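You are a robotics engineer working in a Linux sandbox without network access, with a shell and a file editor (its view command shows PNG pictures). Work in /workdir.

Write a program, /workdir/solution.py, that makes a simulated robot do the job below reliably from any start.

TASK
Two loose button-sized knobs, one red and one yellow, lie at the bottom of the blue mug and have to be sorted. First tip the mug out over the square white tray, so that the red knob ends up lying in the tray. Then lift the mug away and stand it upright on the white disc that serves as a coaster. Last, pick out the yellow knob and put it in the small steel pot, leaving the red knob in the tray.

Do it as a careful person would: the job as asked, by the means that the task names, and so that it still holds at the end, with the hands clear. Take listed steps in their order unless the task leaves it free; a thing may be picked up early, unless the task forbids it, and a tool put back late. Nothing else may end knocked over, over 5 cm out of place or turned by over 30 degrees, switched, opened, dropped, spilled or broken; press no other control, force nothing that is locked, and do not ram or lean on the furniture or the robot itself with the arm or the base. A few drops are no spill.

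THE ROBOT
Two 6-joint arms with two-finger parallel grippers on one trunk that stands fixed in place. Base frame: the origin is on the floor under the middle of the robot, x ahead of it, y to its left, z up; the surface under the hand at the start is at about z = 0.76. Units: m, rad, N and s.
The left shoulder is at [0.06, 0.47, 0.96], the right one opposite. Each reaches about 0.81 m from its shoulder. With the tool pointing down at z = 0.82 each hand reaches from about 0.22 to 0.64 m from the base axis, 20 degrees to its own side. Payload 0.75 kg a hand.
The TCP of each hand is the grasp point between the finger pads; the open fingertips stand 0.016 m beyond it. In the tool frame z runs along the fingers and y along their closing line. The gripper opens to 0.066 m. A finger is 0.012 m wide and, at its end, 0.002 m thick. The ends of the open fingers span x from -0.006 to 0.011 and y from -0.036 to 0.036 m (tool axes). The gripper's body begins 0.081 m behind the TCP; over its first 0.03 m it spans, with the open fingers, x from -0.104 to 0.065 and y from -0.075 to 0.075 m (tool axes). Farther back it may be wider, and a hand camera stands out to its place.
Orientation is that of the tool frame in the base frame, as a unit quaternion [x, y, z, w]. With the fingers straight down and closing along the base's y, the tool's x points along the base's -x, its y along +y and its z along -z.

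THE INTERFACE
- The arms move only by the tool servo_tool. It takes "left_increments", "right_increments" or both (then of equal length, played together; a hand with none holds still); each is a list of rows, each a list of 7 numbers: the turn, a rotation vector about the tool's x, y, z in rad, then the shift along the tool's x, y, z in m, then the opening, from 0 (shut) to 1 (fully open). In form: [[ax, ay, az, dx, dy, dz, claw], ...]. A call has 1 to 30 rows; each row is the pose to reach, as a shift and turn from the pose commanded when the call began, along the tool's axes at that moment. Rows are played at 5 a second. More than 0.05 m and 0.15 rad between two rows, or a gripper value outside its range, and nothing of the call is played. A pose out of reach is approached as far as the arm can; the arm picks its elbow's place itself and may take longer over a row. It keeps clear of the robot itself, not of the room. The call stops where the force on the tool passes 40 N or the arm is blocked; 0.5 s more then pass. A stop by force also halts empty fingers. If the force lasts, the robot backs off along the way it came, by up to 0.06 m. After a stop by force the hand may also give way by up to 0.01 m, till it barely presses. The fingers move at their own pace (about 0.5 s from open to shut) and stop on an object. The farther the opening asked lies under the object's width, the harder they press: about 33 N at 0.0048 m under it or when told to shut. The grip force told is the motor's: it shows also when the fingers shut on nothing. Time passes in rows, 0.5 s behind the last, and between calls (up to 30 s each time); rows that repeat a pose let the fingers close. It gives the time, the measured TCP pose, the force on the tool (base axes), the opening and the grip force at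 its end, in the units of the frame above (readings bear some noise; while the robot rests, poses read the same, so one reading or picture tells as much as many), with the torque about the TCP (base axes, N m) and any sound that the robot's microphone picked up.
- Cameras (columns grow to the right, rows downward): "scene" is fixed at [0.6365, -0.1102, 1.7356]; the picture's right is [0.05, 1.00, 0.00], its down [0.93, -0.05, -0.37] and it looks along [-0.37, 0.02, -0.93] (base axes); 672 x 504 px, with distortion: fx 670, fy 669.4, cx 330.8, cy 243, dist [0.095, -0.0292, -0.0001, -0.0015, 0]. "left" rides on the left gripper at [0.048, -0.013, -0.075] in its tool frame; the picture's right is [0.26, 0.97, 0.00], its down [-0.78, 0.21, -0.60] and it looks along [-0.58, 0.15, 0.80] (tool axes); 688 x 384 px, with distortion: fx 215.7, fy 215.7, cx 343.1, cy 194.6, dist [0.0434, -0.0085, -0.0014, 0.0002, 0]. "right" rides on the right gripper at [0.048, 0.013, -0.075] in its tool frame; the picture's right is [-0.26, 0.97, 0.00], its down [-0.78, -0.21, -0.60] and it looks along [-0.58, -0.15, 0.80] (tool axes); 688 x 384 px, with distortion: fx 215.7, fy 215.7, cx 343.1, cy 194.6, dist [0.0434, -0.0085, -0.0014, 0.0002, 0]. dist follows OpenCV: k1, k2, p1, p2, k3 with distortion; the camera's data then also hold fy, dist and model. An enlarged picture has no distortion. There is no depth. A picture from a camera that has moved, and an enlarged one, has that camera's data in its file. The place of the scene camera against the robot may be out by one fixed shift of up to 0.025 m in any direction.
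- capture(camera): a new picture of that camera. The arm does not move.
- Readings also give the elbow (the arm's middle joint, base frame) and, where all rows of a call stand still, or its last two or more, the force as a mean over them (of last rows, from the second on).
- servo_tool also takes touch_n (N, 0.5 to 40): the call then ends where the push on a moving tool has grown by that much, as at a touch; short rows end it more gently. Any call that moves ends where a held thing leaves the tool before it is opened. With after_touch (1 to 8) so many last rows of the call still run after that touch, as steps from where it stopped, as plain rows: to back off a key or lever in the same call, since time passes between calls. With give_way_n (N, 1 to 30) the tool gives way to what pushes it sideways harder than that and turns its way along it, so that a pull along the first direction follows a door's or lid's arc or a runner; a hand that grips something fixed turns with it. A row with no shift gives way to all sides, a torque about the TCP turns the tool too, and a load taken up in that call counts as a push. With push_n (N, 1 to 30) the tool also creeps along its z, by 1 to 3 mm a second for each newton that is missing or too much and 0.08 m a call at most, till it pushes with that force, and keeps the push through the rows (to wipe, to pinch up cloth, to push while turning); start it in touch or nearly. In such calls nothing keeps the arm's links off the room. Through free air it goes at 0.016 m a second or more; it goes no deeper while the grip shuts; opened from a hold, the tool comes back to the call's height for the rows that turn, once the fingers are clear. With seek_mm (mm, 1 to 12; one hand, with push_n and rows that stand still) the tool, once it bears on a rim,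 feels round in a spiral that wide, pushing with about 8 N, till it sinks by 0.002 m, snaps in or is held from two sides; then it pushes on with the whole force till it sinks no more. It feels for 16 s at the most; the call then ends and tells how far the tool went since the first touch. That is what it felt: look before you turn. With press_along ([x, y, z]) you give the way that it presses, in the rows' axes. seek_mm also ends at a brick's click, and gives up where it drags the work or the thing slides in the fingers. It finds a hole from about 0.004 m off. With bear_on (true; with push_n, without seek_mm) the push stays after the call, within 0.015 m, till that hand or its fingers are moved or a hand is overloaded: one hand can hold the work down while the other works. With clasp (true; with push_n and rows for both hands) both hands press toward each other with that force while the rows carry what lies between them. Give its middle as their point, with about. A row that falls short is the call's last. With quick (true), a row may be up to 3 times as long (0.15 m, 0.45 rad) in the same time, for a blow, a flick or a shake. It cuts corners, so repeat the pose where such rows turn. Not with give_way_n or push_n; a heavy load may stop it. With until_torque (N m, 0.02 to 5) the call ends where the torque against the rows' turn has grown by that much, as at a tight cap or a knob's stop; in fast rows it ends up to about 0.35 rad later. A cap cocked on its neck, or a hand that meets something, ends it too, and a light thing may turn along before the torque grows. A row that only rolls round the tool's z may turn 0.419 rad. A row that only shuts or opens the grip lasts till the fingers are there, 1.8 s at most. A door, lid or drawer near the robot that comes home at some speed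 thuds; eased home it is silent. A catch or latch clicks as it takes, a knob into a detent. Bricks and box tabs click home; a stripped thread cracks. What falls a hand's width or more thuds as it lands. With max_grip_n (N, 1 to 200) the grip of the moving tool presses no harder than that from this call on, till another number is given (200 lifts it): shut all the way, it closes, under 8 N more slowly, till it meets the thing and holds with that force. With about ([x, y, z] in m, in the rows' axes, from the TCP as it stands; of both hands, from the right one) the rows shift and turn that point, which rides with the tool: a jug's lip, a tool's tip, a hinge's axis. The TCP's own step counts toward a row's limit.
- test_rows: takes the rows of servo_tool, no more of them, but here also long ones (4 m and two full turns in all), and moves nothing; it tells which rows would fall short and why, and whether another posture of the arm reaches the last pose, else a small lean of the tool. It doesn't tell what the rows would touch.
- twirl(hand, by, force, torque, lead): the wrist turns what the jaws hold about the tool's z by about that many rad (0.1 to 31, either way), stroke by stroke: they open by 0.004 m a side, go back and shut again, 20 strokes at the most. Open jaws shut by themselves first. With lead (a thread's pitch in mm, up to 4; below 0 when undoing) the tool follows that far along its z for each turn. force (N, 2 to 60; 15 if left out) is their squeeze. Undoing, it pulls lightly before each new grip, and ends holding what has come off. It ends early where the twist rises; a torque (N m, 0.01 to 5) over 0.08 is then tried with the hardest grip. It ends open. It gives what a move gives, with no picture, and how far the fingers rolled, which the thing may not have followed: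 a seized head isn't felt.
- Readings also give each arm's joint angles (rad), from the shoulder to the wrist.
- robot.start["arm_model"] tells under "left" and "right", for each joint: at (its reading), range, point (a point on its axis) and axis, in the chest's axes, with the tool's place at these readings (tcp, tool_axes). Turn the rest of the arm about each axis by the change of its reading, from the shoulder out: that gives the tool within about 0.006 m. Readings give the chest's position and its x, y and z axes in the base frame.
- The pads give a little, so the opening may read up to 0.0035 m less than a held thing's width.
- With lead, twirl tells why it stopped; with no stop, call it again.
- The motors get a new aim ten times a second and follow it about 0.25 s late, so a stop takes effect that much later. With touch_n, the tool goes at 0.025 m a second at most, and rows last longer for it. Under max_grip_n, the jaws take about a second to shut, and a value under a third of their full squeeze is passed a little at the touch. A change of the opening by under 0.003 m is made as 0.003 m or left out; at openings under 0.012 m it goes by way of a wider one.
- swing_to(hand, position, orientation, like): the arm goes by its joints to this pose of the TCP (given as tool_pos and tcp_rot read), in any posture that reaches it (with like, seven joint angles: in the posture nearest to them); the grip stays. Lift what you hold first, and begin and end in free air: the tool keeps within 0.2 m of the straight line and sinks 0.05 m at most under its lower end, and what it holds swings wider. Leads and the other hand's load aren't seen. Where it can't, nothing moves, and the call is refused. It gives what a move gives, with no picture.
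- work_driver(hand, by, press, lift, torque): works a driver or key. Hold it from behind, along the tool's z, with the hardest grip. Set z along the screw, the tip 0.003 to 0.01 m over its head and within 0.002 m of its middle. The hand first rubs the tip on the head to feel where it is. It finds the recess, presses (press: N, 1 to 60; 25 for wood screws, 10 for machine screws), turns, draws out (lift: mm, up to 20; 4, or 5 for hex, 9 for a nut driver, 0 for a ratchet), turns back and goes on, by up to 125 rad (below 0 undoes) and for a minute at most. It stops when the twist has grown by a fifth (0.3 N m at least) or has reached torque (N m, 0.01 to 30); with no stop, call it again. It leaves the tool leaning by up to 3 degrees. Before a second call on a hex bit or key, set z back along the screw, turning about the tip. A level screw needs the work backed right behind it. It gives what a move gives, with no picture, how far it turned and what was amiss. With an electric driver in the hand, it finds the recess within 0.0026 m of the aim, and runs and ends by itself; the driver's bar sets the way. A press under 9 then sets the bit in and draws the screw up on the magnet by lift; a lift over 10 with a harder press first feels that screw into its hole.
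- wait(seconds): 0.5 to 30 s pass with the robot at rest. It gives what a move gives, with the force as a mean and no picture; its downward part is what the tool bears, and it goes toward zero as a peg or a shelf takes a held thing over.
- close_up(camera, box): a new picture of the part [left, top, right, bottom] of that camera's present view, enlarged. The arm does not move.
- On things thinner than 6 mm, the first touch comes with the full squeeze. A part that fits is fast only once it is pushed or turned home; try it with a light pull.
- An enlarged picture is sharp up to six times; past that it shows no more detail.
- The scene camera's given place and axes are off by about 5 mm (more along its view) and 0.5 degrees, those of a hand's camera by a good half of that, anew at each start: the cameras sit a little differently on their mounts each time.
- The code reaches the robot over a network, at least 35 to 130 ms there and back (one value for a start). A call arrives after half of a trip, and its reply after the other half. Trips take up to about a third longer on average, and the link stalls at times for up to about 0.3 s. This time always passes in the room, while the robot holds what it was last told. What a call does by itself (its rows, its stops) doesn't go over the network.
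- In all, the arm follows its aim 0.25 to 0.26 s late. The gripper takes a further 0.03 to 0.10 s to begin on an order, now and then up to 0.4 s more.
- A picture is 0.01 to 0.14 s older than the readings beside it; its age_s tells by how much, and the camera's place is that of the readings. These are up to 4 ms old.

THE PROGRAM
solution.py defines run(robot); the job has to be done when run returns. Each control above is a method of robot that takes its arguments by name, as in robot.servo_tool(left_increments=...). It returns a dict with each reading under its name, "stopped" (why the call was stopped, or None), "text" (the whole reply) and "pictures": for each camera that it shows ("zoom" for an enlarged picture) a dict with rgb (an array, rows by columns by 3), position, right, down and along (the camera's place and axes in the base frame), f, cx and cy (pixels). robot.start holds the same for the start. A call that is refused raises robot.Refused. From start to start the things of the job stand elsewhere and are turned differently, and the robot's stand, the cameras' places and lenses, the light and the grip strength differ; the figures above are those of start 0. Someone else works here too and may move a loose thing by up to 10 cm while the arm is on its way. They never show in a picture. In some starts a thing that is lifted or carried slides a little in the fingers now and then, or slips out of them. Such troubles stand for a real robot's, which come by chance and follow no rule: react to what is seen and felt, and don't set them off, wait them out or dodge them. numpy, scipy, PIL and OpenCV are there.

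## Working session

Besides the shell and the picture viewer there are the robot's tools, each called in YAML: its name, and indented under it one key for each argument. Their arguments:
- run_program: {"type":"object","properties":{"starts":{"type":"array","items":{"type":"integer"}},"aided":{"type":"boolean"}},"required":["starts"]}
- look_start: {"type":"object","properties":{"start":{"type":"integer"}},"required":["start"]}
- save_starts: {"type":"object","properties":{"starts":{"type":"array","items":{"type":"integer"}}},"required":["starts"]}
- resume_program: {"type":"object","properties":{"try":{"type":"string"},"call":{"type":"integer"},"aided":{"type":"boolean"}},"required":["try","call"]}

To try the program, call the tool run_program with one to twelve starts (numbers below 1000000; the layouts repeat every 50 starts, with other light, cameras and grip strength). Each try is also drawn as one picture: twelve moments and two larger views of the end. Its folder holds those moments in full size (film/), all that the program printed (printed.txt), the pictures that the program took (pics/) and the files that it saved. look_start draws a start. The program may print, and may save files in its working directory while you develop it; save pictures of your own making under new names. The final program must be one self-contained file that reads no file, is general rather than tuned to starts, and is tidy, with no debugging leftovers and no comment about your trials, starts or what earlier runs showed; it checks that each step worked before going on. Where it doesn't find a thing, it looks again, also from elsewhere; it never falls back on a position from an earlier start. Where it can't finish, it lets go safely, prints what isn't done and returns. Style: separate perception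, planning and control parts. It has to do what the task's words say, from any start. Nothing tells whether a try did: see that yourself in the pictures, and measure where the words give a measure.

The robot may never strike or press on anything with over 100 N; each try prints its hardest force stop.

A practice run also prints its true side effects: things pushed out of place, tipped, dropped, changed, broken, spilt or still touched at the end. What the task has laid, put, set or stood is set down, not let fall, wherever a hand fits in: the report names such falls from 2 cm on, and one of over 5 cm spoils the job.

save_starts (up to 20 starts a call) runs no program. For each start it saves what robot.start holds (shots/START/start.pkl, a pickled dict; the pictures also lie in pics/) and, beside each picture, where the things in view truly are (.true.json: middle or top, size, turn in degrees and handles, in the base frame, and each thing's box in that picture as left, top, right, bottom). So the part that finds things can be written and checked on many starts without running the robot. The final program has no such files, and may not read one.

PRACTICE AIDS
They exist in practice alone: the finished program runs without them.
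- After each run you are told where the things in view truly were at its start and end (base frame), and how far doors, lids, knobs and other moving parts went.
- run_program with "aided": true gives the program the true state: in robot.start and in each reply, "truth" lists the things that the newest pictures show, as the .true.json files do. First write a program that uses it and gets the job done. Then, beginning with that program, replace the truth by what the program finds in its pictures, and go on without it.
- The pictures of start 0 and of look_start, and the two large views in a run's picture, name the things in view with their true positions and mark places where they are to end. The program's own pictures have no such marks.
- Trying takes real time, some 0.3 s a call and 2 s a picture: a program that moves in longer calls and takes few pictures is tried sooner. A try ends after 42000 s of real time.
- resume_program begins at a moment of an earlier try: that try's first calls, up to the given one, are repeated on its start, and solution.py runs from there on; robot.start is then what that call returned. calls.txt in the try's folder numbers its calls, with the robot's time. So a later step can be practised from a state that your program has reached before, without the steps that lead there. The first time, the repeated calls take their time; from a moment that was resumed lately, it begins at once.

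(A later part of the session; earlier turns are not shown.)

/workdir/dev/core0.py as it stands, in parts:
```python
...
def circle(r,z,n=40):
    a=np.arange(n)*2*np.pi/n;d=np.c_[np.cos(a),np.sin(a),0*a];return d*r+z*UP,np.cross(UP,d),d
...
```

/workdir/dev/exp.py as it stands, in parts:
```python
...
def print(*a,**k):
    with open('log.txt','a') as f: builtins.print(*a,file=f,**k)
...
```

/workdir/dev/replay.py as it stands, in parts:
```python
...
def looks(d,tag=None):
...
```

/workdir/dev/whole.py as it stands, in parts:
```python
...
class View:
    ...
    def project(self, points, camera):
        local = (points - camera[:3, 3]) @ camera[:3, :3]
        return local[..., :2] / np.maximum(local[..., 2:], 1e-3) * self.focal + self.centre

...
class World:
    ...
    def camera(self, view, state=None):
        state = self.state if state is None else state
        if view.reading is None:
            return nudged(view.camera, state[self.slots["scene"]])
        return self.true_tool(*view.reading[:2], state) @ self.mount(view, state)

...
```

```bash
cd /workdir && sed -n 351,690p dev/src/b_view.py; cat dev/wrap.py dev/lg.sh dev/sum.sh
```

```text
    def __init__(self, place, yellowness):
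        self.place, self.yellowness = place, yellowness

    @property
    def centre(self):
        return self.place[:3, 3]

    @property
    def points(self):
        return apply(self.place, KNOB_POINTS)


def silhouette(view, camera, points, count=32):
    """Evenly spaced pixels round the convex body of these points, and the outward normals there."""
    hull = cv2.convexHull(view.project(points, camera).astype(np.float32))[:, 0]
    hull = np.vstack([hull, hull[:1]])
    lengths = np.r_[0, np.cumsum(np.linalg.norm(np.diff(hull, axis=0), axis=1))]
    pixels = np.array([np.interp(np.arange(count) / count * lengths[-1], lengths, values) for values in hull.T]).T
    return pixels, unit(np.roll(pixels, -1, axis=0) - np.roll(pixels, 1, axis=0))[:, ::-1] * [1, -1]


def fit_knob(view, camera, spot):
    """The pose of a knob near a spot on a floor that fits the picture best, and how well, from 0 to 1."""
    scale = view.focal[0] / np.linalg.norm(spot - camera[:3, 3])
    for step, slack in ((0.0015, 0.0025), (0.0005, 0.0012)):
        shifts = np.array([(x, y, 0) for x in range(-4, 5) for y in range(-4, 5)]) * step
        moves = view.project(spot + shifts, camera) - view.project(spot, camera)
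        scores = []
        for stance in STANCES:
            pixels, normals = silhouette(view, camera, apply(stance, KNOB_POINTS) + spot)
            scores.append(match(view, pixels + moves[:, None], normals, np.full(len(pixels), DARK), slack * scale) / len(pixels))
        stance, shift = np.unravel_index(np.argmax(scores), np.shape(scores))
        spot = spot + shifts[shift]
    return shifted(STANCES[stance], spot), np.max(scores)


def yellowness(view, camera, points):
    """The yellow area less the red within the convex body of these points, in square millimetres."""
    white = np.percentile(view.rgb[view.clear > 0], 90, axis=0)
    red, green, blue = (view.rgb[(view.covered(points, camera) & view.clear) > 0] / white).T
    vivid = (red - blue > 0.08) & (red > 1.8 * blue)
    hue = (green - blue)[vivid] / (red - blue)[vivid]
    pixel = (1000 * np.linalg.norm(points.mean(axis=0) - camera[:3, 3]) / view.focal[0]) ** 2
    return pixel * ((hue > 0.45).sum() - (hue < 0.25).sum())


def find_knobs(view, camera, area):
    """The knobs that a picture shows in an area, two at the most."""
    view.clear &= view.covered(area.border, camera)
    girth = edge(*ring(KNOB_RADIUS, KNOB_HEIGHT / 2, 20), DARK)
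    scores, knobs = match_shifted(view, camera, girth, area.spots, 0.005) / len(girth.points), []
    for _ in range(5):
        if len(knobs) == 2 or scores.max() < 0.2:
            break
        spot = area.spots[scores.argmax()]
        scores[np.linalg.norm(area.spots - spot, axis=1) < 0.012] = 0
        place, score = fit_knob(view, camera, spot)
        if score > 0.42 and all(np.linalg.norm(place[:3, 3] - knob.centre) > 0.014 for knob in knobs):
            knobs.append(Knob(place, yellowness(view, camera, apply(place, 1.1 * KNOB_POINTS))))
    return knobs


class World:
    """A Kalman filter over the things' places and over what the arms and cameras misread.

    Each arm has joint offsets, a shift of its foot, a misplacement of its camera, and a `drift`:
    the rest of its error, which holds only near the posture in which it was seen.
    """

    DRIFT = np.r_[np.full(3, 0.006), np.full(3, 0.002)]
    UNKNOWN = np.array([0.05, 0.05, 0.5])

    def __init__(self):
        spreads = {"scene": np.r_[np.full(3, 0.01), np.full(3, 0.015)], **{name: self.UNKNOWN for name in OUTLINES}}
        for side in SHOULDER:
            spreads[side, "joints"] = np.array([0.02, 0.015, 0.015, 0.05, 0.035, 0.05])
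            spreads[side, "foot"] = np.full(3, 0.003)
            spreads[side, "mount"] = np.r_[np.full(3, 0.005), np.full(3, 0.0015)]
            spreads[side, "drift"] = self.DRIFT
        ends = np.cumsum([len(s) for s in spreads.values()])
        self.slots = {key: np.arange(end - len(s), end) for (key, s), end in zip(spreads.items(), ends)}
        self.state = np.zeros(ends[-1])
        self.covariance = np.diag(np.concatenate(list(spreads.values())) ** 2)
        self.known = set()
        # The cameras that have seen each thing at its present place.
        self.witnesses = {name: set() for name in OUTLINES}
        self.handle_known = False
        # The knobs that lie in the open, in the tray or on the table.
        self.knobs = []
        # From where to where in x the table is known to be there and free of devices.
        self.free_span = [np.inf, -np.inf]
        self.seen_from = {side: np.zeros(6) for side in SHOULDER}

    # ---- what the estimate says ----

    def thing(self, name, state=None):
        x, y, yaw = (self.state if state is None else state)[self.slots[name]]
        return upright([x, y, self.level([x, y, TABLE]) if name == "mug" else TABLE], yaw)

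    def place(self, name):
        return self.thing(name)[:3, 3]

    def in_tray(self, point):
        x, y, yaw = self.state[self.slots["tray"]]
        offset = (point[0] - x + 1j * (point[1] - y)) * np.exp(-1j * yaw)
        return "tray" in self.known and max(abs(offset.real), abs(offset.imag)) < TRAY_HALF

    def on_disc(self, point):
        return "disc" in self.known and np.hypot(*(point[:2] - self.state[self.slots["disc"][:2]])) < DISC_RADIUS

    def level(self, point):
        """The height of the surface under a point."""
        return TABLE + TRAY_FLOOR * self.in_tray(point) + DISC_HEIGHT * self.on_disc(point)

    def inside(self, name):
        """The area within the tray, the pot or the mug."""
        axis = np.arange(-0.108, 0.109, 0.003)
        grid = np.array([(x, y, 0) for x in axis for y in axis])
        if name == "tray":
            spots = grid + TRAY_FLOOR * Z
            border = np.array([(x, y, TRAY_HEIGHT) for x in (-0.117, 0.117) for y in (-0.117, 0.117)])
        else:
            floor, top = (POT_FLOOR, POT_HEIGHT) if name == "pot" else (MUG_FLOOR, MUG_HEIGHT)
            spots, border = grid[np.hypot(*grid[:, :2].T) < RADII[name] - 0.011] + floor * Z, ring(RADII[name] - 0.003, top, 24)[0]
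        return Area(apply(self.thing(name), spots), apply(self.thing(name), border))

    def on_table(self, middle, half):
        """A square area of the bare table."""
        axis = np.arange(-half, half, 0.003)
        spots = np.array([(middle[0] + x, middle[1] + y, TABLE) for x in axis for y in axis])
        bare = np.abs(apply(inverse(self.thing("tray")), spots)[:, :2]).max(axis=1) > TRAY_HALF + 0.007
        for name in self.known & {"mug", "pot"}:
            bare &= np.hypot(*(spots - self.place(name))[:, :2].T) > RADII[name] + 0.007
        corners = np.array([(x, y, 0) for x in (-1, 1) for y in (-1, 1)]) * (half + 0.02)
        return Area(spots[bare & (spots[:, 0] < self.free_span[1])], corners + [*middle[:2], TABLE])

    def around(self, knob):
        """The area close round a knob."""
        area = self.inside("tray") if self.in_tray(knob.centre) else self.on_table(knob.centre, 0.04)
        return Area(area.spots[np.linalg.norm(area.spots - knob.centre, axis=1) < 0.04], area.border)

    def drift_share(self, side, joints):
        return np.exp(-(np.linalg.norm(joints - self.seen_from[side]) / 1.0) ** 2)

    def true_tool(self, side, joints, state=None):
        state = self.state if state is None else state
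        tool = shifted(tool_at(side, joints + state[self.slots[side, "joints"]]), state[self.slots[side, "foot"]])
        return nudged(tool, self.drift_share(side, joints) * state[self.slots[side, "drift"]])

    def joints_for(self, side, tool, near):
        """The joint readings, nearest to `near`, at which the tool truly has this pose; None if out of reach."""
        offsets = self.state[self.slots[side, "joints"]]
        joints = near
        for _ in range(2):
            drift = self.drift_share(side, joints) * self.state[self.slots[side, "drift"]]
            options = postures(side, shifted(nudged(tool, -drift), -self.state[self.slots[side, "foot"]]))
            if not options:
                return None
            joints = min((near + wrap(q - offsets - near) for q in options), key=lambda q: np.abs(q - near).sum())
        return joints

    def camera(self, view, state=None):
        state = self.state if state is None else state
        if view.reading is None:
            return nudged(view.camera, state[self.slots["scene"]])
        return self.true_tool(*view.reading[:2], state) @ self.mount(view, state)

    def mount(self, view, state=None):
        """A hand camera's pose in its tool's frame."""
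        state = self.state if state is None else state
        return nudged(inverse(view.reading.tool) @ view.camera, state[self.slots[view.reading.side, "mount"]])

    # ---- changing the estimate ----

    def reset(self, slots, values, spreads):
        self.state[slots] = values
        self.covariance[slots, :] = self.covariance[:, slots] = 0
        self.covariance[slots, slots] = np.square(spreads)

    def assume(self, name, place, spread=UNKNOWN):
        """Put a thing at (x, y, yaw), forgetting all that was known of it."""
        self.reset(self.slots[name], place, spread)
        self.known.add(name)
        self.witnesses[name] = set()

    def widen_free_span(self):
        """Where things stand, the table is free."""
        for name in self.known:
            x = apply(self.thing(name), OUTLINES[name](Z).points)[:, 0]
            self.free_span = [min(self.free_span[0], x.min()), max(self.free_span[1], x.max() + 0.005)]

    def age(self, view):
        """Let the drift fade with the change of posture, and allow that the things have crept."""
        for name in self.known:
            self.covariance[self.slots[name], self.slots[name]] += np.square([0.001, 0.001, 0.008])
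        if view.reading is not None:
            side, joints = view.reading[:2]
            slots, share = self.slots[side, "drift"], self.drift_share(side, joints)
            self.state[slots] *= share
            self.covariance[slots, :] *= share
            self.covariance[:, slots] *= share
            self.covariance[slots, slots] += (1.02 - share ** 2) * self.DRIFT ** 2
            self.seen_from[side] = joints

    def outline(self, name, eye, state):
        """A thing's outline for an eye in its own frame, without what the mug or the pot hides of it."""
        place = self.thing(name, state)
        outline = mug_mouth_outline() if name == "mug" and place[2, 3] > TABLE else OUTLINES[name](eye)
        if name == "mug" and self.handle_known:
            outline = joined([outline, handle_outline(eye)])
        shows = np.ones(len(outline.points), bool)
        for other, height in (("mug", MUG_HEIGHT), ("pot", POT_HEIGHT)):
            if other != name and other in self.known:
                foot = self.thing(other, state)[:3, 3]
                points, origin = apply(place, outline.points) - foot, apply(place, eye) - foot
                farther = np.hypot(*(points - origin)[:, :2].T) > np.hypot(*origin[:2]) - RADII[other]
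                shows &= ~(farther & behind_cylinder(points, origin, RADII[other] + 0.004, height + 0.004))
        return only(outline, shows)

    def involved(self, view, names):
        """The entries of the state that bear on where these things show in a view."""
        keys = ["scene"] if view.reading is None else [(view.reading.side, k) for k in ("joints", "foot", "mount", "drift")]
        return np.concatenate([self.slots[key] for key in keys + list(names)])

    def align(self, view, names):
        """A first guess of the state, by trying out the three ways in which the picture is least certain."""
        camera, parts = self.camera(view), {}
        for name in names:
            outline = self.outline(name, apply(inverse(self.thing(name)), camera[:3, 3]), self.state)
            pixels = view.project(apply(self.thing(name), outline.points), camera)
            parts[name] = only(outline, (np.abs(pixels - view.centre) < 0.55 * view.size).all(axis=1))
        if sum(len(part.points) for part in parts.values()) < 16:
            return self.state
        whole = joined(placed(part, self.thing(name)) for name, part in parts.items())

        def shown(state):
            return view.project(np.vstack([apply(self.thing(n, state), p.points) for n, p in parts.items()]), self.camera(view, state)).ravel()

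        root = np.linalg.cholesky(self.covariance)
        ways, sizes, mixes = np.linalg.svd(slopes_of(shown, self.state, self.involved(view, names)) @ root, full_matrices=False)
        spreads = sizes[:3] / np.sqrt(len(whole.points))
        slack = max(4.0, 0.3 * np.prod(spreads) ** (1 / 3))
        grid = np.array(list(itertools.product(*(np.arange(-n, n + 1) * slack / s for s in spreads for n in [int(3.3 * s / slack)]))))
        pixels, normals = view.normals(whole.points, whole.tangents, camera)
        placings = pixels + (grid * sizes[:3] @ ways[:, :3].T).reshape(len(grid), -1, 2)
        scores = match(view, placings, normals, whole.kinds, slack) - 0.3 * (grid ** 2).sum(axis=1)
        return self.state + root @ (grid[scores.argmax()] @ mixes[:3])

    def fit(self, view, name, state):
        """Fit a thing to a picture, from a guess of the state. Keeps the result, and says so, if it is borne out."""
        result = trace(view, lambda eye: self.outline(name, eye, state),
                       lambda trial: inverse(self.thing(name, trial)) @ self.camera(view, trial),
                       state, self.state, self.covariance, self.involved(view, [name]), 0.001 if name == "disc" else 0.0003)
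        if result:
            self.state, self.covariance = result
            self.witnesses[name].add(view.reading and view.reading.side)
        return bool(result)

    def plausible(self, name, place):
        """Whether a thing can stand there: only the mug may stand on the tray or the disc."""
        others = [other for other in self.known - {name} if {name, other} not in ({"mug", "tray"}, {"mug", "disc"})]
        return all(np.hypot(*(place[:2] - self.place(other)[:2])) > 0.75 * (RADII[name] + RADII[other]) for other in others)

    def search(self, view, name):
        """Look for a thing round about where it stood or, if that isn't sure, all over the table."""
        sure = name in self.known and len(self.witnesses[name]) > 1
        area = self.place(name)[:2, None] + [-0.14, 0.14] if sure else WORKSPACE
        if name == "pot" and "disc" in self.known:
            # The disc's edge would pass for the pot's rim.
            view = copy.deepcopy(view)
            view.hide(apply(self.thing("disc"), ring(DISC_RADIUS + 0.005, 0, 24)[0]), self.camera(view))
        for place in candidates(view, self.camera(view), name, area):
            if self.plausible(name, place):
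                trial = copy.deepcopy(self)
                trial.assume(name, place)
                trial.handle_known &= name != "mug"
                if trial.fit(view, name, trial.state):
                    trial.knobs = self.knobs
                    vars(self).update(vars(trial))
                    return True
        return False

    def find_handle(self, view):
        """Turn the mug to where its handle shows."""
        yaw = handle_direction(view, self.camera(view), self.place("mug"))
        slot = self.slots["mug"][2:]
        if yaw is not None and not (self.handle_known and abs(wrap(yaw - self.state[slot][0])) < 0.15):
            self.reset(slot, yaw, 0.1)
            self.handle_known = True
            self.fit(view, "mug", self.state)
        return yaw is not None

    def note_knobs(self, found):
        """Take in the knobs that a picture shows; returns those that they are taken for."""
        noted = []
        for new in found:
            old = min(self.knobs, key=lambda knob: np.linalg.norm(knob.centre - new.centre), default=None)
            if old is None or old in noted or np.linalg.norm(old.centre - new.centre) > 0.014:
                self.knobs.append(new)
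                noted.append(new)
            else:
                old.place, old.yellowness = new.place, old.yellowness + new.yellowness
                noted.append(old)
        return noted

    def in_view(self, view, name):
        camera, place = self.camera(view), self.thing(name)
        points = apply(place, OUTLINES[name](apply(inverse(place), camera[:3, 3])).points)
        return view.sample(view.clear, view.project(points, camera)[:, None]).mean() > 0.5

    def recognise(self, view):
        """Fit the known things one by one, beginning with the one that lets most of them fit. Returns their names."""
        names = [name for name in OUTLINES if name in self.known]
        guess, best, most = self.align(view, names), self, set()
        for first in names:
            trial = copy.deepcopy(self)
            if trial.fit(view, first, guess):
                seen = {first}
                for name in 2 * names:
                    if name not in seen and trial.fit(view, name, trial.align(view, [name])):
                        seen.add(name)
                if len(seen) > len(most):
                    best, most = trial, seen
                if not any(trial.in_view(view, name) for name in self.known - seen):
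                    break
        self.state, self.covariance, self.witnesses = best.state, best.covariance, best.witnesses
        return most

    def observe(self, view, wanted=()):
        """Update from a picture; the `wanted` things are searched for if they aren't where they were.

        Returns the names of what was seen; "handle" counts as a thing of its own.
        """
        self.age(view)
        seen = self.recognise(view)
        seen.update(name for name in OUTLINES if name in set(wanted) - seen and self.search(view, name))
        if "mug" in seen and self.find_handle(view):
            seen.add("handle")
        return seen

"""dev-only logging wrapper round the robot and the job"""
import sys,copy,pickle,builtins,time,traceback,functools; sys.path.insert(0,'/workdir/dev')
import whole
from whole import *
from t_world import truths,err
np.set_printoptions(precision=3,suppress=True,linewidth=200)
def log(*a):
    with open('log.txt','a') as f: builtins.print(*a,file=f)
class Spy:
    def __init__(s,robot): s.r=robot;s.start=robot.start;s.n=0;s.t=0;s.truth=None;s.Refused=robot.Refused
    def __getattr__(s,name):
        f=getattr(s.r,name)
        def call(**k):
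            r=f(**k);s.n+=1;s.t=r.get('time',s.t)
            if name in('capture','close_up'): s.truth=r.get('truth')
            else:
                s.force={k:np.linalg.norm(r[k+'_force']) for k in('left','right')}
                extra=[l[:230] for l in r['text'].split('\n') if not l.startswith(('left_','right_','chest','time','right joints allow','left joints allow','stops so far'))]
                if extra or r['stopped']: log('   !! #%d t=%.1f'%(s.n,s.t),r['stopped'],extra)
            return r
        return call
def brief(truth):
    o=''
    for t in truth or []:
        if 'centre' in t and t['name'] in('mug','spare knob'): o+=' | %s %.3f %.3f %.3f t%d y%d'%(t['name'][-4:],*t['centre'],t['tilt'],t['yaw'])
    return o
def instrument(robot,keep=False):
    spy=Spy(robot);views=[]
    def wrapm(cls,name,after):
        f=getattr(cls,name)
        @functools.wraps(f)
        def g(self,*a,**k):
            t0=time.process_time()
            if cls is whole.Job: log('> %s #%d t=%.1f'%(name,spy.n,spy.t),*[getattr(x,'side',x) for x in a if isinstance(x,(str,whole.Hand))])
            r=f(self,*a,**k)
            if after: after(self,a,k,r,time.process_time()-t0)
            return r
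        setattr(cls,name,g)
    for n,f in list(vars(whole.Job).items()):
        if callable(f) and not isinstance(f,staticmethod) and not n.startswith('_') and n not in('travel','way','others','unconfirmed','nearer_hand','pinches','mug_grip','mug_is_on_disc','colours_are_clear','make_room','park','overlook','spot_knobs','work'): wrapm(whole.Job,n,None)
    def moved(h,goal,tag,r):
        e=twist_between(goal,h.tool)
        log('   %s %s #%d %s at'%(h.side[0],tag,spy.n,'' if r else 'FAILED'),goal[:3,3],'err',(e[3:]*1e3).round(1),'%.1f°'%np.degrees(np.linalg.norm(e[:3])),'q',h.reading.joints.round(1),'w %.1f F %.0f'%(h.reading.width*1e3,spy.force[h.side]))
    depth=[0];st=whole.Hand.settle
    def settle(h,goal,*a,**k):
        depth[0]+=1;n=spy.n;r=st(h,goal,*a,**k);depth[0]-=1
        if spy.n>n: moved(h,goal,'settle x%d'%(spy.n-n),r)
        return r
    whole.Hand.settle=settle
    wrapm(whole.Hand,'follow',lambda h,a,k,r,dt: depth[0] or moved(h,a[0][-1],'follow',r))
    wrapm(whole.Hand,'grip',lambda h,a,k,r,dt: log('   grip %.3f -> %.4f'%(a[0],r)))
    def looked(W,a,k,r,dt):
        v=a[0];log('   look #%d'%spy.n,v.reading.side if v.reading else 'scene',list(a[1]) if len(a)>1 else '','->',','.join(sorted(r)),'|',err(W,truths(spy.truth or [])),brief(spy.truth))
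    wrapm(whole.World,'observe',looked)
    vi=whole.View.__init__
    def vinit(v,picture,reading=None):
        vi(v,picture,reading);v.picture=picture
    whole.View.__init__=vinit
    ob=whole.World.observe
    def observe(W,v,wanted=()):
        dump('look',v,W,wanted=list(wanted))
        return ob(W,v,wanted)
    whole.World.observe=observe
    def dump(tag,v,W,**k):
        pic=dict(v.picture);pic['rgb']=cv2.imencode('.png',pic['rgb'])[1]
        with open('looks.pkl','ab') as f: pickle.dump(dict(tag=tag,n=spy.n,picture=pic,reading=v.reading and tuple(v.reading),clear=cv2.imencode('.png',v.clear)[1],world=copy.deepcopy({**W.__dict__,'knobs':[(k.place,k.yellowness) for k in W.knobs]}),truth=spy.truth,**k),f)
    spy.dump=dump
    fk=whole.find_knobs
    def find_knobs(v,cam,area):
        dump('knob',v,spy.world,area=tuple(area));r=fk(v,cam,area)
        log('   knobs #%d'%spy.n,v.reading.side if v.reading else 'scene','->',*['%s t%d y%d'%(k.centre,np.degrees(np.arccos(k.place[2,2])),k.yellowness) for k in r],brief([t for t in spy.truth or [] if t['name']!='mug']));return r
    whole.find_knobs=find_knobs
    hm=whole.held_mug
    def held_mug(v,cam,grip):
        dump('held',v,spy.world,grip=grip);r=hm(v,cam,grip)
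        log('   held #%d'%spy.n,None if r is None else 'depth %.1f'%((.095-r[2,3])*1e3)+' turn %s'%np.degrees(turn_vector((inverse(grip)@r)[:3,:3])).round(1),brief(spy.truth));return r
    whole.held_mug=held_mug
    wi=whole.World.__init__
    def winit(W): wi(W);spy.world=W
    whole.World.__init__=winit
    whole.print=lambda *a: log('PRINT #%d t=%.0f'%(spy.n,spy.t),*a)
    return spy
#!/bin/bash
# lg.sh RUN [from line pattern] [to pattern] [width]
f=/workdir/runs/$1/log.txt; [ -f $f ] || f=$(ls -d /workdir/runs/$1*|head -1)/log.txt
sed -n "/${2:-.}/,/${3:-^END}/p" $f | sed -E 's/ +/ /g; s/ q \[[^]]*\]//; s/\| tray.*pot [-0-9. ]+//; s/; the commanded pose is now.*//; s/0\.([0-9]{3})/.\1/g' | cut -c1-${4:-170}
#!/bin/bash
# sum.sh RUN : setbacks, stops, last knob sightings
for d in $(ls -d /workdir/runs/$1* | sort -V); do echo "== ${d##*/} $(tail -1 $d/log.txt) maxF $(grep -oE ' F [0-9]+' $d/log.txt | cut -c4- | sort -n | tail -1) | $(grep -oE '^> (shift_knob|drag_knob|show_knob|lay_knob|right_mug)' $d/log.txt | cut -c3- | tr '\n' ' ')"
grep -E '^(PRINT|Traceback|[A-Za-z]*Error)|!!' $d/log.txt | grep -v "heard: thud'\]$" | sed -E 's/ +/ /g; s/; the commanded pose is now.*//' | cut -c1-150 | head -${2:-8}; done
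```

```bash
cd /workdir && for s in 10 13 17; do echo == $s; grep -B22 -m1 'new grip' runs/021_start$s/log.txt | sed -E 's/ +/ /g; s/ q \[[^]]*\]//; s/\| tray.*pot [-0-9. ]+//; s/0\.([0-9]{3})/.\1/g' | grep -E 'held|grip|^>|PRINT' | cut -c1-170; done
```

```text
== 10
 grip .000 -> .0051
> confirm #67 t=101.8 tray
> check_hold #68 t=101.8 left
 held #69 depth 1.4 turn [-0.5 -0.4 7.4] | mug .342 .015 .827 t3 y42 | knob .307 .009 .795 t3 y43 | knob .338 .021 .795 t95 y126
> stand_mug #69 t=101.8 left
> check_hold #69 t=101.8 left
 held #70 depth 1.3 turn [-0.1 -0.2 -0.2] | mug .342 .015 .827 t3 y42 | knob .307 .009 .795 t3 y43 | knob .338 .021 .795 t95 y126
> check_hold #71 t=104.5 left
 held #72 depth 1.9 turn [-0. 0.4 0.1] | mug .344 .004 .843 t3 y21 | knob .309 .012 .811 t3 y21 | knob .342 .011 .811 t95 y104
> leave_mug #76 t=109.5 left
 grip .034 -> .0335
PRINT #78 t=113 Trying again: the mug needs a new grip.
== 13
 grip .000 -> .0046
> confirm #51 t=75.9 tray
> check_hold #52 t=75.9 left
 held #53 depth 19.7 turn [ 0.7 -1.6 -6.4] | mug .351 .053 .842 t2 y81 | knob .346 .023 .810 t2 y81 | knob .348 .046 .810 t2 y83
> stand_mug #53 t=75.9 left
> check_hold #53 t=75.9 left
 held #54 depth 21.2 turn [ 0.3 -0.7 -1.2] | mug .351 .052 .843 t2 y81 | knob .347 .022 .812 t2 y81 | knob .349 .045 .811 t2 y83
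> check_hold #55 t=80.5 left
 held #56 depth 20.0 turn [ 0.2 -0.2 0.4] | mug .341 .046 .839 t2 y76 | knob .333 .018 .807 t2 y76 | knob .337 .041 .806 t2 y78
> leave_mug #60 t=85.2 left
 grip .034 -> .0344
PRINT #62 t=89 Trying again: the mug needs a new grip.
== 17
 grip .000 -> .0050
> confirm #48 t=70.7 tray
> check_hold #49 t=70.7 left
 held #50 depth -4.8 turn [ 0.4 -0.7 -7.5] | mug .296 .001 .818 t2 y144 | knob .315 -.017 .786 t2 y152 | knob .296 -.003 .785 t2 y157
> stand_mug #50 t=70.7 left
> check_hold #50 t=70.7 left
 held #51 depth -4.7 turn [ 0.2 -0.5 0.1] | mug .296 .001 .818 t2 y144 | knob .315 -.017 .786 t2 y152 | knob .296 -.003 .786 t2 y157
> check_hold #52 t=73.2 left
 held #53 depth 0.5 turn [ 0.1 -1.5 -2.8] | mug .289 -.015 .842 t1 y165 | knob .314 -.025 .810 t1 y173 | knob .291 -.019 .809 t1 y179
> leave_mug #58 t=79.1 left
 grip .034 -> .0340
PRINT #60 t=82 Trying again: the mug needs a new grip.
```

```bash
cd /workdir && grep -nE '^>|PRINT|!!|knobs #|grip ' runs/021_start54/log.txt | sed -E 's/ +/ /g; s/; the commanded pose is now.*//; s/0\.([0-9]{3})/.\1/g' | sed -n '/sort_knobs/,$p' | grep -vE '> (confirm|hover|release_knob|locate)' | cut -c1-190 | head -60
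```

```text
99:> sort_knobs #78 t=131.2
100:> count_knobs #78 t=131.2
105: knobs #82 right -> [ .321 -.055 .772] t180 y0 [.352 .034 .772] t180 y0 | knob .312 -.057 .772 t180 y-123 | knob .344 .033 .772 t180 y-109
107: knobs #84 left -> [.351 .036 .772] t180 y0 [ .321 -.055 .772] t180 y0 | knob .312 -.057 .772 t180 y-123 | knob .344 .033 .772 t180 y-109
109: knobs #86 scene -> [ .243 -.075 .772] t96 y0 | knob .312 -.057 .772 t180 y-123 | knob .344 .033 .772 t180 y-109
112: knobs #89 right -> [ 0.32 -.055 .772] t180 y0 | knob .312 -.057 .772 t180 y-123 | knob .344 .033 .772 t180 y-109
116: knobs #93 left -> [.352 .034 .772] t180 y0 | knob .312 -.057 .772 t180 y-123 | knob .344 .033 .772 t180 y-109
120: knobs #97 right -> [ 0.32 -.057 .772] t180 y0 | knob .312 -.057 .772 t180 y-123 | knob .344 .033 .772 t180 y-109
124: knobs #101 left -> [.353 .035 .772] t180 y0 | knob .312 -.057 .772 t180 y-123 | knob .344 .033 .772 t180 y-109
125:> pot_knob #101 t=175.9
126:> take_knob #101 t=175.9 left
131: knobs #106 left -> [.352 .033 .772] t96 y0 | knob .312 -.057 .772 t180 y-123 | knob .344 .033 .772 t180 y-109
135: grip .000 -> .0168
138:> show_knob #112 t=192.1 left
141:> lay_knob #116 t=200.2 left
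147: grip .023 -> .0230
149:> count_knobs #122 t=211.7
154: knobs #126 right -> [ .319 -.055 .772] t96 y0 [.312 .007 .772] t180 y0 | knob .311 -.056 .772 t180 y-123 | knob .304 .007 .772 t180 y-168
156: knobs #128 left -> [.311 .009 .772] t180 y0 [ .319 -.055 .772] t180 y0 | knob .311 -.056 .772 t180 y-123 | knob .304 .007 .772 t180 y-168
158: knobs #130 scene -> [ 0.24 -.079 .772] t96 y0 | knob .311 -.056 .772 t180 y-123 | knob .304 .007 .772 t180 y-168
161: knobs #133 right -> [ .319 -.055 .772] t180 y0 | knob .311 -.056 .772 t180 y-123 | knob .304 .007 .772 t180 y-168
165: knobs #137 left -> [.311 .007 .772] t180 y0 | knob .311 -.056 .772 t180 y-123 | knob .304 .007 .772 t180 y-168
169: knobs #141 right -> [ .318 -.056 .772] t180 y0 | knob .311 -.056 .772 t180 y-123 | knob .304 .007 .772 t180 y-168
173: knobs #145 left -> [.315 .007 .771] t0 y0 | knob .311 -.056 .772 t180 y-123 | knob .304 .007 .772 t180 y-168
174:> pot_knob #145 t=257.3
175:> take_knob #145 t=257.3 left
179: knobs #148 left -> [0.31 .008 .772] t180 y0 | knob .311 -.056 .772 t180 y-123 | knob .304 .007 .772 t180 y-168
183: knobs #152 left -> [.312 .005 .772] t96 y0 | knob .311 -.056 .772 t180 y-123 | knob .304 .007 .772 t180 y-168
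186: knobs #155 left -> [.312 .007 .772] t96 y0 | knob .311 -.056 .772 t180 y-123 | knob .304 .007 .772 t180 y-168
190: knobs #159 left -> [.314 .009 .772] t96 y0 | knob .311 -.056 .772 t180 y-123 | knob .304 .007 .772 t180 y-168
195: grip .000 -> .0168
198:> show_knob #168 t=283.7 left
201:> lay_knob #172 t=291.8 left
208: grip .023 -> .0226
210:> count_knobs #180 t=306.4
215: knobs #184 right -> [.312 .006 .772] t180 y0 [ 0.32 -.064 .772] t180 y0 | knob .313 -.066 .772 t180 y-123 | knob .305 .004 .772 t180 y41
217: knobs #186 left -> [.313 .006 .772] t180 y0 [ .321 -.064 .772] t180 y0 | knob .313 -.066 .772 t180 y-123 | knob .305 .004 .772 t180 y41
219: knobs #188 scene -> [ .242 -.076 .772] t96 y0 | knob .313 -.066 .772 t180 y-123 | knob .305 .004 .772 t180 y41
222: knobs #191 left -> [.312 .005 .772] t180 y0 | knob .313 -.066 .772 t180 y-123 | knob .305 .004 .772 t180 y41
226: knobs #195 right -> [ 0.32 -.064 .772] t180 y0 | knob .313 -.066 .772 t180 y-123 | knob .305 .004 .772 t180 y41
230: knobs #199 left -> [.311 .005 .772] t180 y0 | knob .313 -.066 .772 t180 y-123 | knob .305 .004 .772 t180 y41
234: knobs #203 right -> [ .319 -.066 .772] t180 y0 | knob .313 -.066 .772 t180 y-123 | knob .305 .004 .772 t180 y41
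235:> pot_knob #203 t=352.4
236:> take_knob #203 t=352.4 left
241: knobs #207 left -> [ .319 -.065 .772] t180 y0 | knob .313 -.066 .772 t180 y-123 | knob .305 .004 .772 t180 y41
246: grip .000 -> .0172
249:> show_knob #215 t=374.4 left
252:> lay_knob #218 t=379.9 left
260: grip .023 -> .0230
262:> count_knobs #231 t=399.1
267: knobs #235 right -> [ .377 -.017 .772] t180 y0 [.309 0. .772] t180 y0 | knob .370 -.019 .772 t180 y-136 | knob .302 -.001 .772 t180 y42
269: knobs #237 left -> [ .377 -.017 .772] t180 y0 [.308 .001 .772] t180 y0 | knob .370 -.019 .772 t180 y-136 | knob .302 -.001 .772 t180 y42
271: knobs #239 scene -> [ .241 -.075 .772] t96 y0 | knob .370 -.019 .772 t180 y-136 | knob .302 -.001 .772 t180 y42
274: knobs #242 left -> [ .379 -0.02 .771] t0 y0 | knob .370 -.019 .772 t180 y-136 | knob .302 -.001 .772 t180 y42
277: knobs #245 left -> [ .308 -0. .772] t180 y0 | knob .370 -.019 .772 t180 y-136 | knob .302 -.001 .772 t180 y42
280: knobs #248 left -> [ .377 -.018 .772] t180 y0 | knob .370 -.019 .772 t180 y-136 | knob .302 -.001 .772 t180 y42
283: knobs #251 left -> [ .308 -.005 .771] t0 y0 | knob .370 -.019 .772 t180 y-136 | knob .302 -.001 .772 t180 y42
284:> pot_knob #251 t=421.8
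285:> take_knob #251 t=421.8 left
290: knobs #255 left -> [ .307 -.001 .772] t180 y0 | knob .370 -.019 .772 t180 y-136 | knob .302 -.001 .772 t180 y42
```

```bash
cd /workdir && grep -n -A3 '> show_knob' runs/021_start54/log.txt | sed -E 's/ +/ /g; s/; the commanded pose is now.*//; s/0\.([0-9]{3})/.\1/g' | cut -c1-220 | head -40; ls runs/021_start54/pics | grep -i zoom | sed -n 1,30p | tr '\n' ' '; grep -n close_up runs/021_start54/calls.txt | grep -i scene | head -20
```

```text
138:> show_knob #112 t=192.1 left
139- l follow #115 at [ .358 -.063 0.95 ] err [ 1.8 1.9 -1.2] 0.8° q [ 1.3 0.6 1.6 -2. 0.9 -0.7] w 16.8 F 22
140- look #116 scene [] -> disc,mug,pot,tray | tray 8.8 0.1 0.0° disc 7.9 1.3 pot 7.6 0.8 mug 7.0 -1.5 0.0° | mug .430 .224 .809 t0 y75 | knob .312 -.057 .772 t180 y-122 | knob .358 -.069 .946 t100 y87
141-> lay_knob #116 t=200.2 left
--
198:> show_knob #168 t=283.7 left
199- l follow #171 at [ .358 -.064 0.95 ] err [-0.2 0.5 -7. ] 1.3° q [ 1.3 0.6 1.6 -2. 0.9 -0.8] w 16.8 F 21
200- look #172 scene [] -> disc,mug,pot,tray | tray 8.5 2.5 0.0° disc 7.4 1.5 pot 7.2 1.0 mug 6.5 -1.3 -0.6° | mug .430 .224 .809 t0 y75 | knob .312 -.065 .772 t180 y-123 | knob .356 -.072 .940 t101 y15
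201-> lay_knob #172 t=291.8 left
--
249:> show_knob #215 t=374.4 left
250- l follow #217 at [ .356 -.071 .872] err [ 4.1 3.1 -6.6] 1.2° q [ 1.4 1.1 1. -1.5 1.3 0.5] w 17.2 F 21
251- look #218 scene [] -> disc,mug,pot,tray | tray 7.4 3.1 -0.5° disc 6.8 1.4 pot 6.5 1.0 mug 5.7 -1.6 -0.8° | mug .430 .224 .809 t0 y75 | knob .361 -.069 .858 t100 y-120 | knob .302 -.002 .772 t180 y42
252-> lay_knob #218 t=379.9 left
--
305:> show_knob #272 t=446.6 left
306- l follow #274 at [ .352 -.077 .866] err [ 2.1 0.3 -4.1] 0.7° q [ 1.4 1.1 1. -1.5 1.4 2.1] w 16.8 F 27
307- look #275 scene [] -> disc,mug,pot,tray | tray 8.1 1.7 -0.3° disc 6.7 1.5 pot 6.5 1.3 mug 5.5 -1.6 -1.0° | mug .430 .224 .809 t0 y75 | knob .366 -.023 .772 t180 y-135 | knob .354 -.079 .854 t101 y90
308-> lay_knob #275 t=451.7 left
--
350:> show_knob #312 t=499.6 left
351- l follow #314 at [ 0.35 -.081 .866] err [ 2.1 1.5 -4.9] 0.8° q [ 1.4 1.1 1. -1.5 1.4 2.1] w 16.8 F 28
352- look #315 scene [] -> disc,mug,pot,tray | tray 8.4 2.6 0.0° disc 6.5 1.5 pot 6.3 1.3 mug 5.4 -1.6 -1.0° | mug .430 .224 .809 t0 y75 | knob .363 -.028 .772 t180 y-135 | knob .352 -.081 .853 t101 y87
353-> lay_knob #315 t=504.8 left
--
404:> show_knob #365 t=567.1 left
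405- l follow #367 at [ .347 -.085 .866] err [ 3. 1.1 -2.3] 0.4° q [ 1.4 1.1 0.9 -1.5 1.4 2.1] w 16.8 F 29
406- look #368 scene [] -> disc,mug,pot,tray | tray 8.0 1.9 -0.6° disc 6.6 1.4 pot 6.4 1.6 mug 5.4 -1.7 -1.1° | mug .430 .224 .809 t0 y75 | knob .360 -.031 .772 t180 y-134 | knob .351 -.086 .856 t100 y85
407-> lay_knob #368 t=572.3 left
--
449:> show_knob #405 t=619.8 left
450- l follow #407 at [ .345 -0.09 .872] err [ 2. 1.9 -1.6] 0.3° q [ 1.4 1.1 0.9 -1.5 1.4 0.5] w 16.8 F 29
451- look #408 scene [] -> disc,mug,pot,tray | tray 8.4 2.4 -0.3° disc 6.4 1.4 pot 6.3 1.6 mug 5.3 -1.7 -1.2° | mug .430 .224 .809 t0 y75 | knob .357 -.036 .772 t180 y-134 | knob .348 -.087 .865 t100 y-80
452-> lay_knob #408 t=625.7 left
--
496:> show_knob #448 t=674.7 left
497- l follow #450 at [ .345 -.095 .955] err [ 1.9 0.2 -3.8] 0.6° q [ 1.4 1. 0.8 -1.4 1.4 -1.3] w 17.2 F 30
498- look #451 scene [] -> disc,mug,pot,tray | tray 7.7 2.2 -0.3° disc 6.2 1.4 pot 6.1 1.6 mug 5.1 -1.6 -1.1° | mug .430 .224 .809 t0 y75 | knob .350 -.096 .945 t87 y91 | knob .292 -.036 .772 t180 y-28
499-> lay_knob #451 t=681.0 left
--
098_zoom.json 098_zoom.png 100_zoom.json 100_zoom.png 102_zoom.json 102_zoom.png 105_zoom.json 105_zoom.png 110_zoom.json 110_zoom.png 115_zoom.json 115_zoom.png 120_zoom.json 120_zoom.png 126_zoom.json 126_zoom.png 148_zoom.json 148_zoom.png 150_zoom.json 150_zoom.png 152_zoom.json 152_zoom.png 155_zoom.json 155_zoom.png 160_zoom.json 160_zoom.png 164_zoom.json 164_zoom.png 169_zoom.json 169_zoom.png 
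```

```bash
cd /workdir && sed -n 110,120p runs/021_start54/calls.txt | cut -c1-100; ls runs/021_start54/pics | grep -E '^1(0|1|2)' | tr '\n' ' '; python3 - <<'E'
import sys; sys.path.insert(0,'dev')
import replay,numpy as np,cv2
L=[l for l in replay.looks('runs/021_start54','look')]
print(type(L[0]))
E
sed -n 1,40p dev/replay.py
```

```text
110 190.5 s servo_tool
111 192.1 s servo_tool
112 192.1 s capture
113 192.3 s capture
114 199.0 s servo_tool
115 200.2 s servo_tool
116 200.2 s capture
117 205.4 s servo_tool
118 206.5 s servo_tool
119 208.1 s servo_tool
120 209.0 s servo_tool
100_zoom.json 100_zoom.png 101_scene.json 101_scene.png 102_zoom.json 102_zoom.png 104_right.json 104_right.png 105_zoom.json 105_zoom.png 109_left.json 109_left.png 110_zoom.json 110_zoom.png 114_right.json 114_right.png 115_zoom.json 115_zoom.png 119_left.json 119_left.png 120_zoom.json 120_zoom.png 125_left.json 125_left.png 126_zoom.json 126_zoom.png <class 'dict'>
"""load the looks recorded by wrap.py"""
import sys,pickle,glob; sys.path.insert(0,'/workdir/dev')
from whole import *
from t_world import truths,err,draw
def looks(d,tag=None):
    with open(d+'/looks.pkl','rb') as f:
        while True:
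            try: r=pickle.load(f)
            except EOFError: return
            if tag and r['tag']!=tag: continue
            pic=dict(r['picture']);pic['rgb']=cv2.imdecode(pic['rgb'],1)
            v=View(pic,r['reading'] and Reading(*r['reading']));v.clear=cv2.imdecode(r['clear'],0)
            W=World();w=dict(r['world'])
            if 'swell' in w['slots']:
                k=np.concatenate([w['slots'][n] for n in W.slots]);w.update(slots=W.slots,state=w['state'][k],covariance=w['covariance'][np.ix_(k,k)])
            W.__dict__.update(w);W.knobs=[Knob(*k) for k in W.knobs];r['W']=W;r['v']=v;r['raw']=pic['rgb']
            yield r
if __name__=='__main__':
    d=sorted(glob.glob('/workdir/runs/%s*'%sys.argv[1]))[0];ns=[int(a) for a in sys.argv[2:]];ims=[]
    for r in looks(d,'look'):
        if ns and r['n'] not in ns: continue
        seen=r['W'].observe(r['v'],r['wanted']);print(r['n'],r['v'].reading.side if r['v'].reading else 'scene',sorted(seen),err(r['W'],truths(r['truth'] or [])))
        ims.append(cv2.resize(draw(r['W'],r['v'],seen),(688,440)) if r['v'].reading is None else cv2.copyMakeBorder(cv2.resize(draw(r['W'],r['v'],seen),(688,384)),0,56,0,0,0))
    while len(ims)%2: ims.append(ims[0]*0)
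    cv2.imwrite('/tmp/m.png',np.vstack([np.hstack(ims[i:i+2]) for i in range(0,len(ims),2)])[...,::-1])
```

```bash
cd /workdir && python3 - <<'E'
import sys; sys.path.insert(0,'dev')
import replay,numpy as np,cv2
from whole import *
ims=[]
for l in replay.looks('runs/021_start54','look'):
    if l['n'] in (116,218,275,451):
        cam=l['W'].camera(l['v']); print(l['n'],cam.round(2)[:3], l['v'].focal)
        kn=[np.array(t['centre']) for t in l['truth'] if t['name']=='spare knob']
        k=max(kn,key=lambda p:p[2]); px=l['v'].project(k,cam); print(px)
        im=l['raw'].copy(); cv2.circle(im,tuple(px.astype(int).tolist()),20,(0,255,0),1); ims.append(im)
cv2.imwrite('/tmp/m.png',np.vstack([np.hstack(ims[:2]),np.hstack(ims[2:])])[...,::-1])
E
```

```text
116 [[-0.89  0.09 -0.44  0.75]
 [ 0.45  0.19 -0.87  0.99]
 [ 0.   -0.98 -0.21  1.13]] [689.1 688.6]
[249.8845 209.0104]
218 [[-0.89  0.09 -0.44  0.74]
 [ 0.45  0.19 -0.87  0.99]
 [ 0.   -0.98 -0.21  1.13]] [689.1 688.6]
[248.5834 261.0035]
275 [[-0.89  0.09 -0.44  0.74]
 [ 0.45  0.19 -0.87  0.99]
 [ 0.   -0.98 -0.21  1.13]] [689.1 688.6]
[250.3845 261.6002]
451 [[-0.89  0.09 -0.44  0.74]
 [ 0.45  0.19 -0.87  0.99]
 [ 0.   -0.98 -0.21  1.13]] [689.1 688.6]
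[247.7522 206.7877]
```

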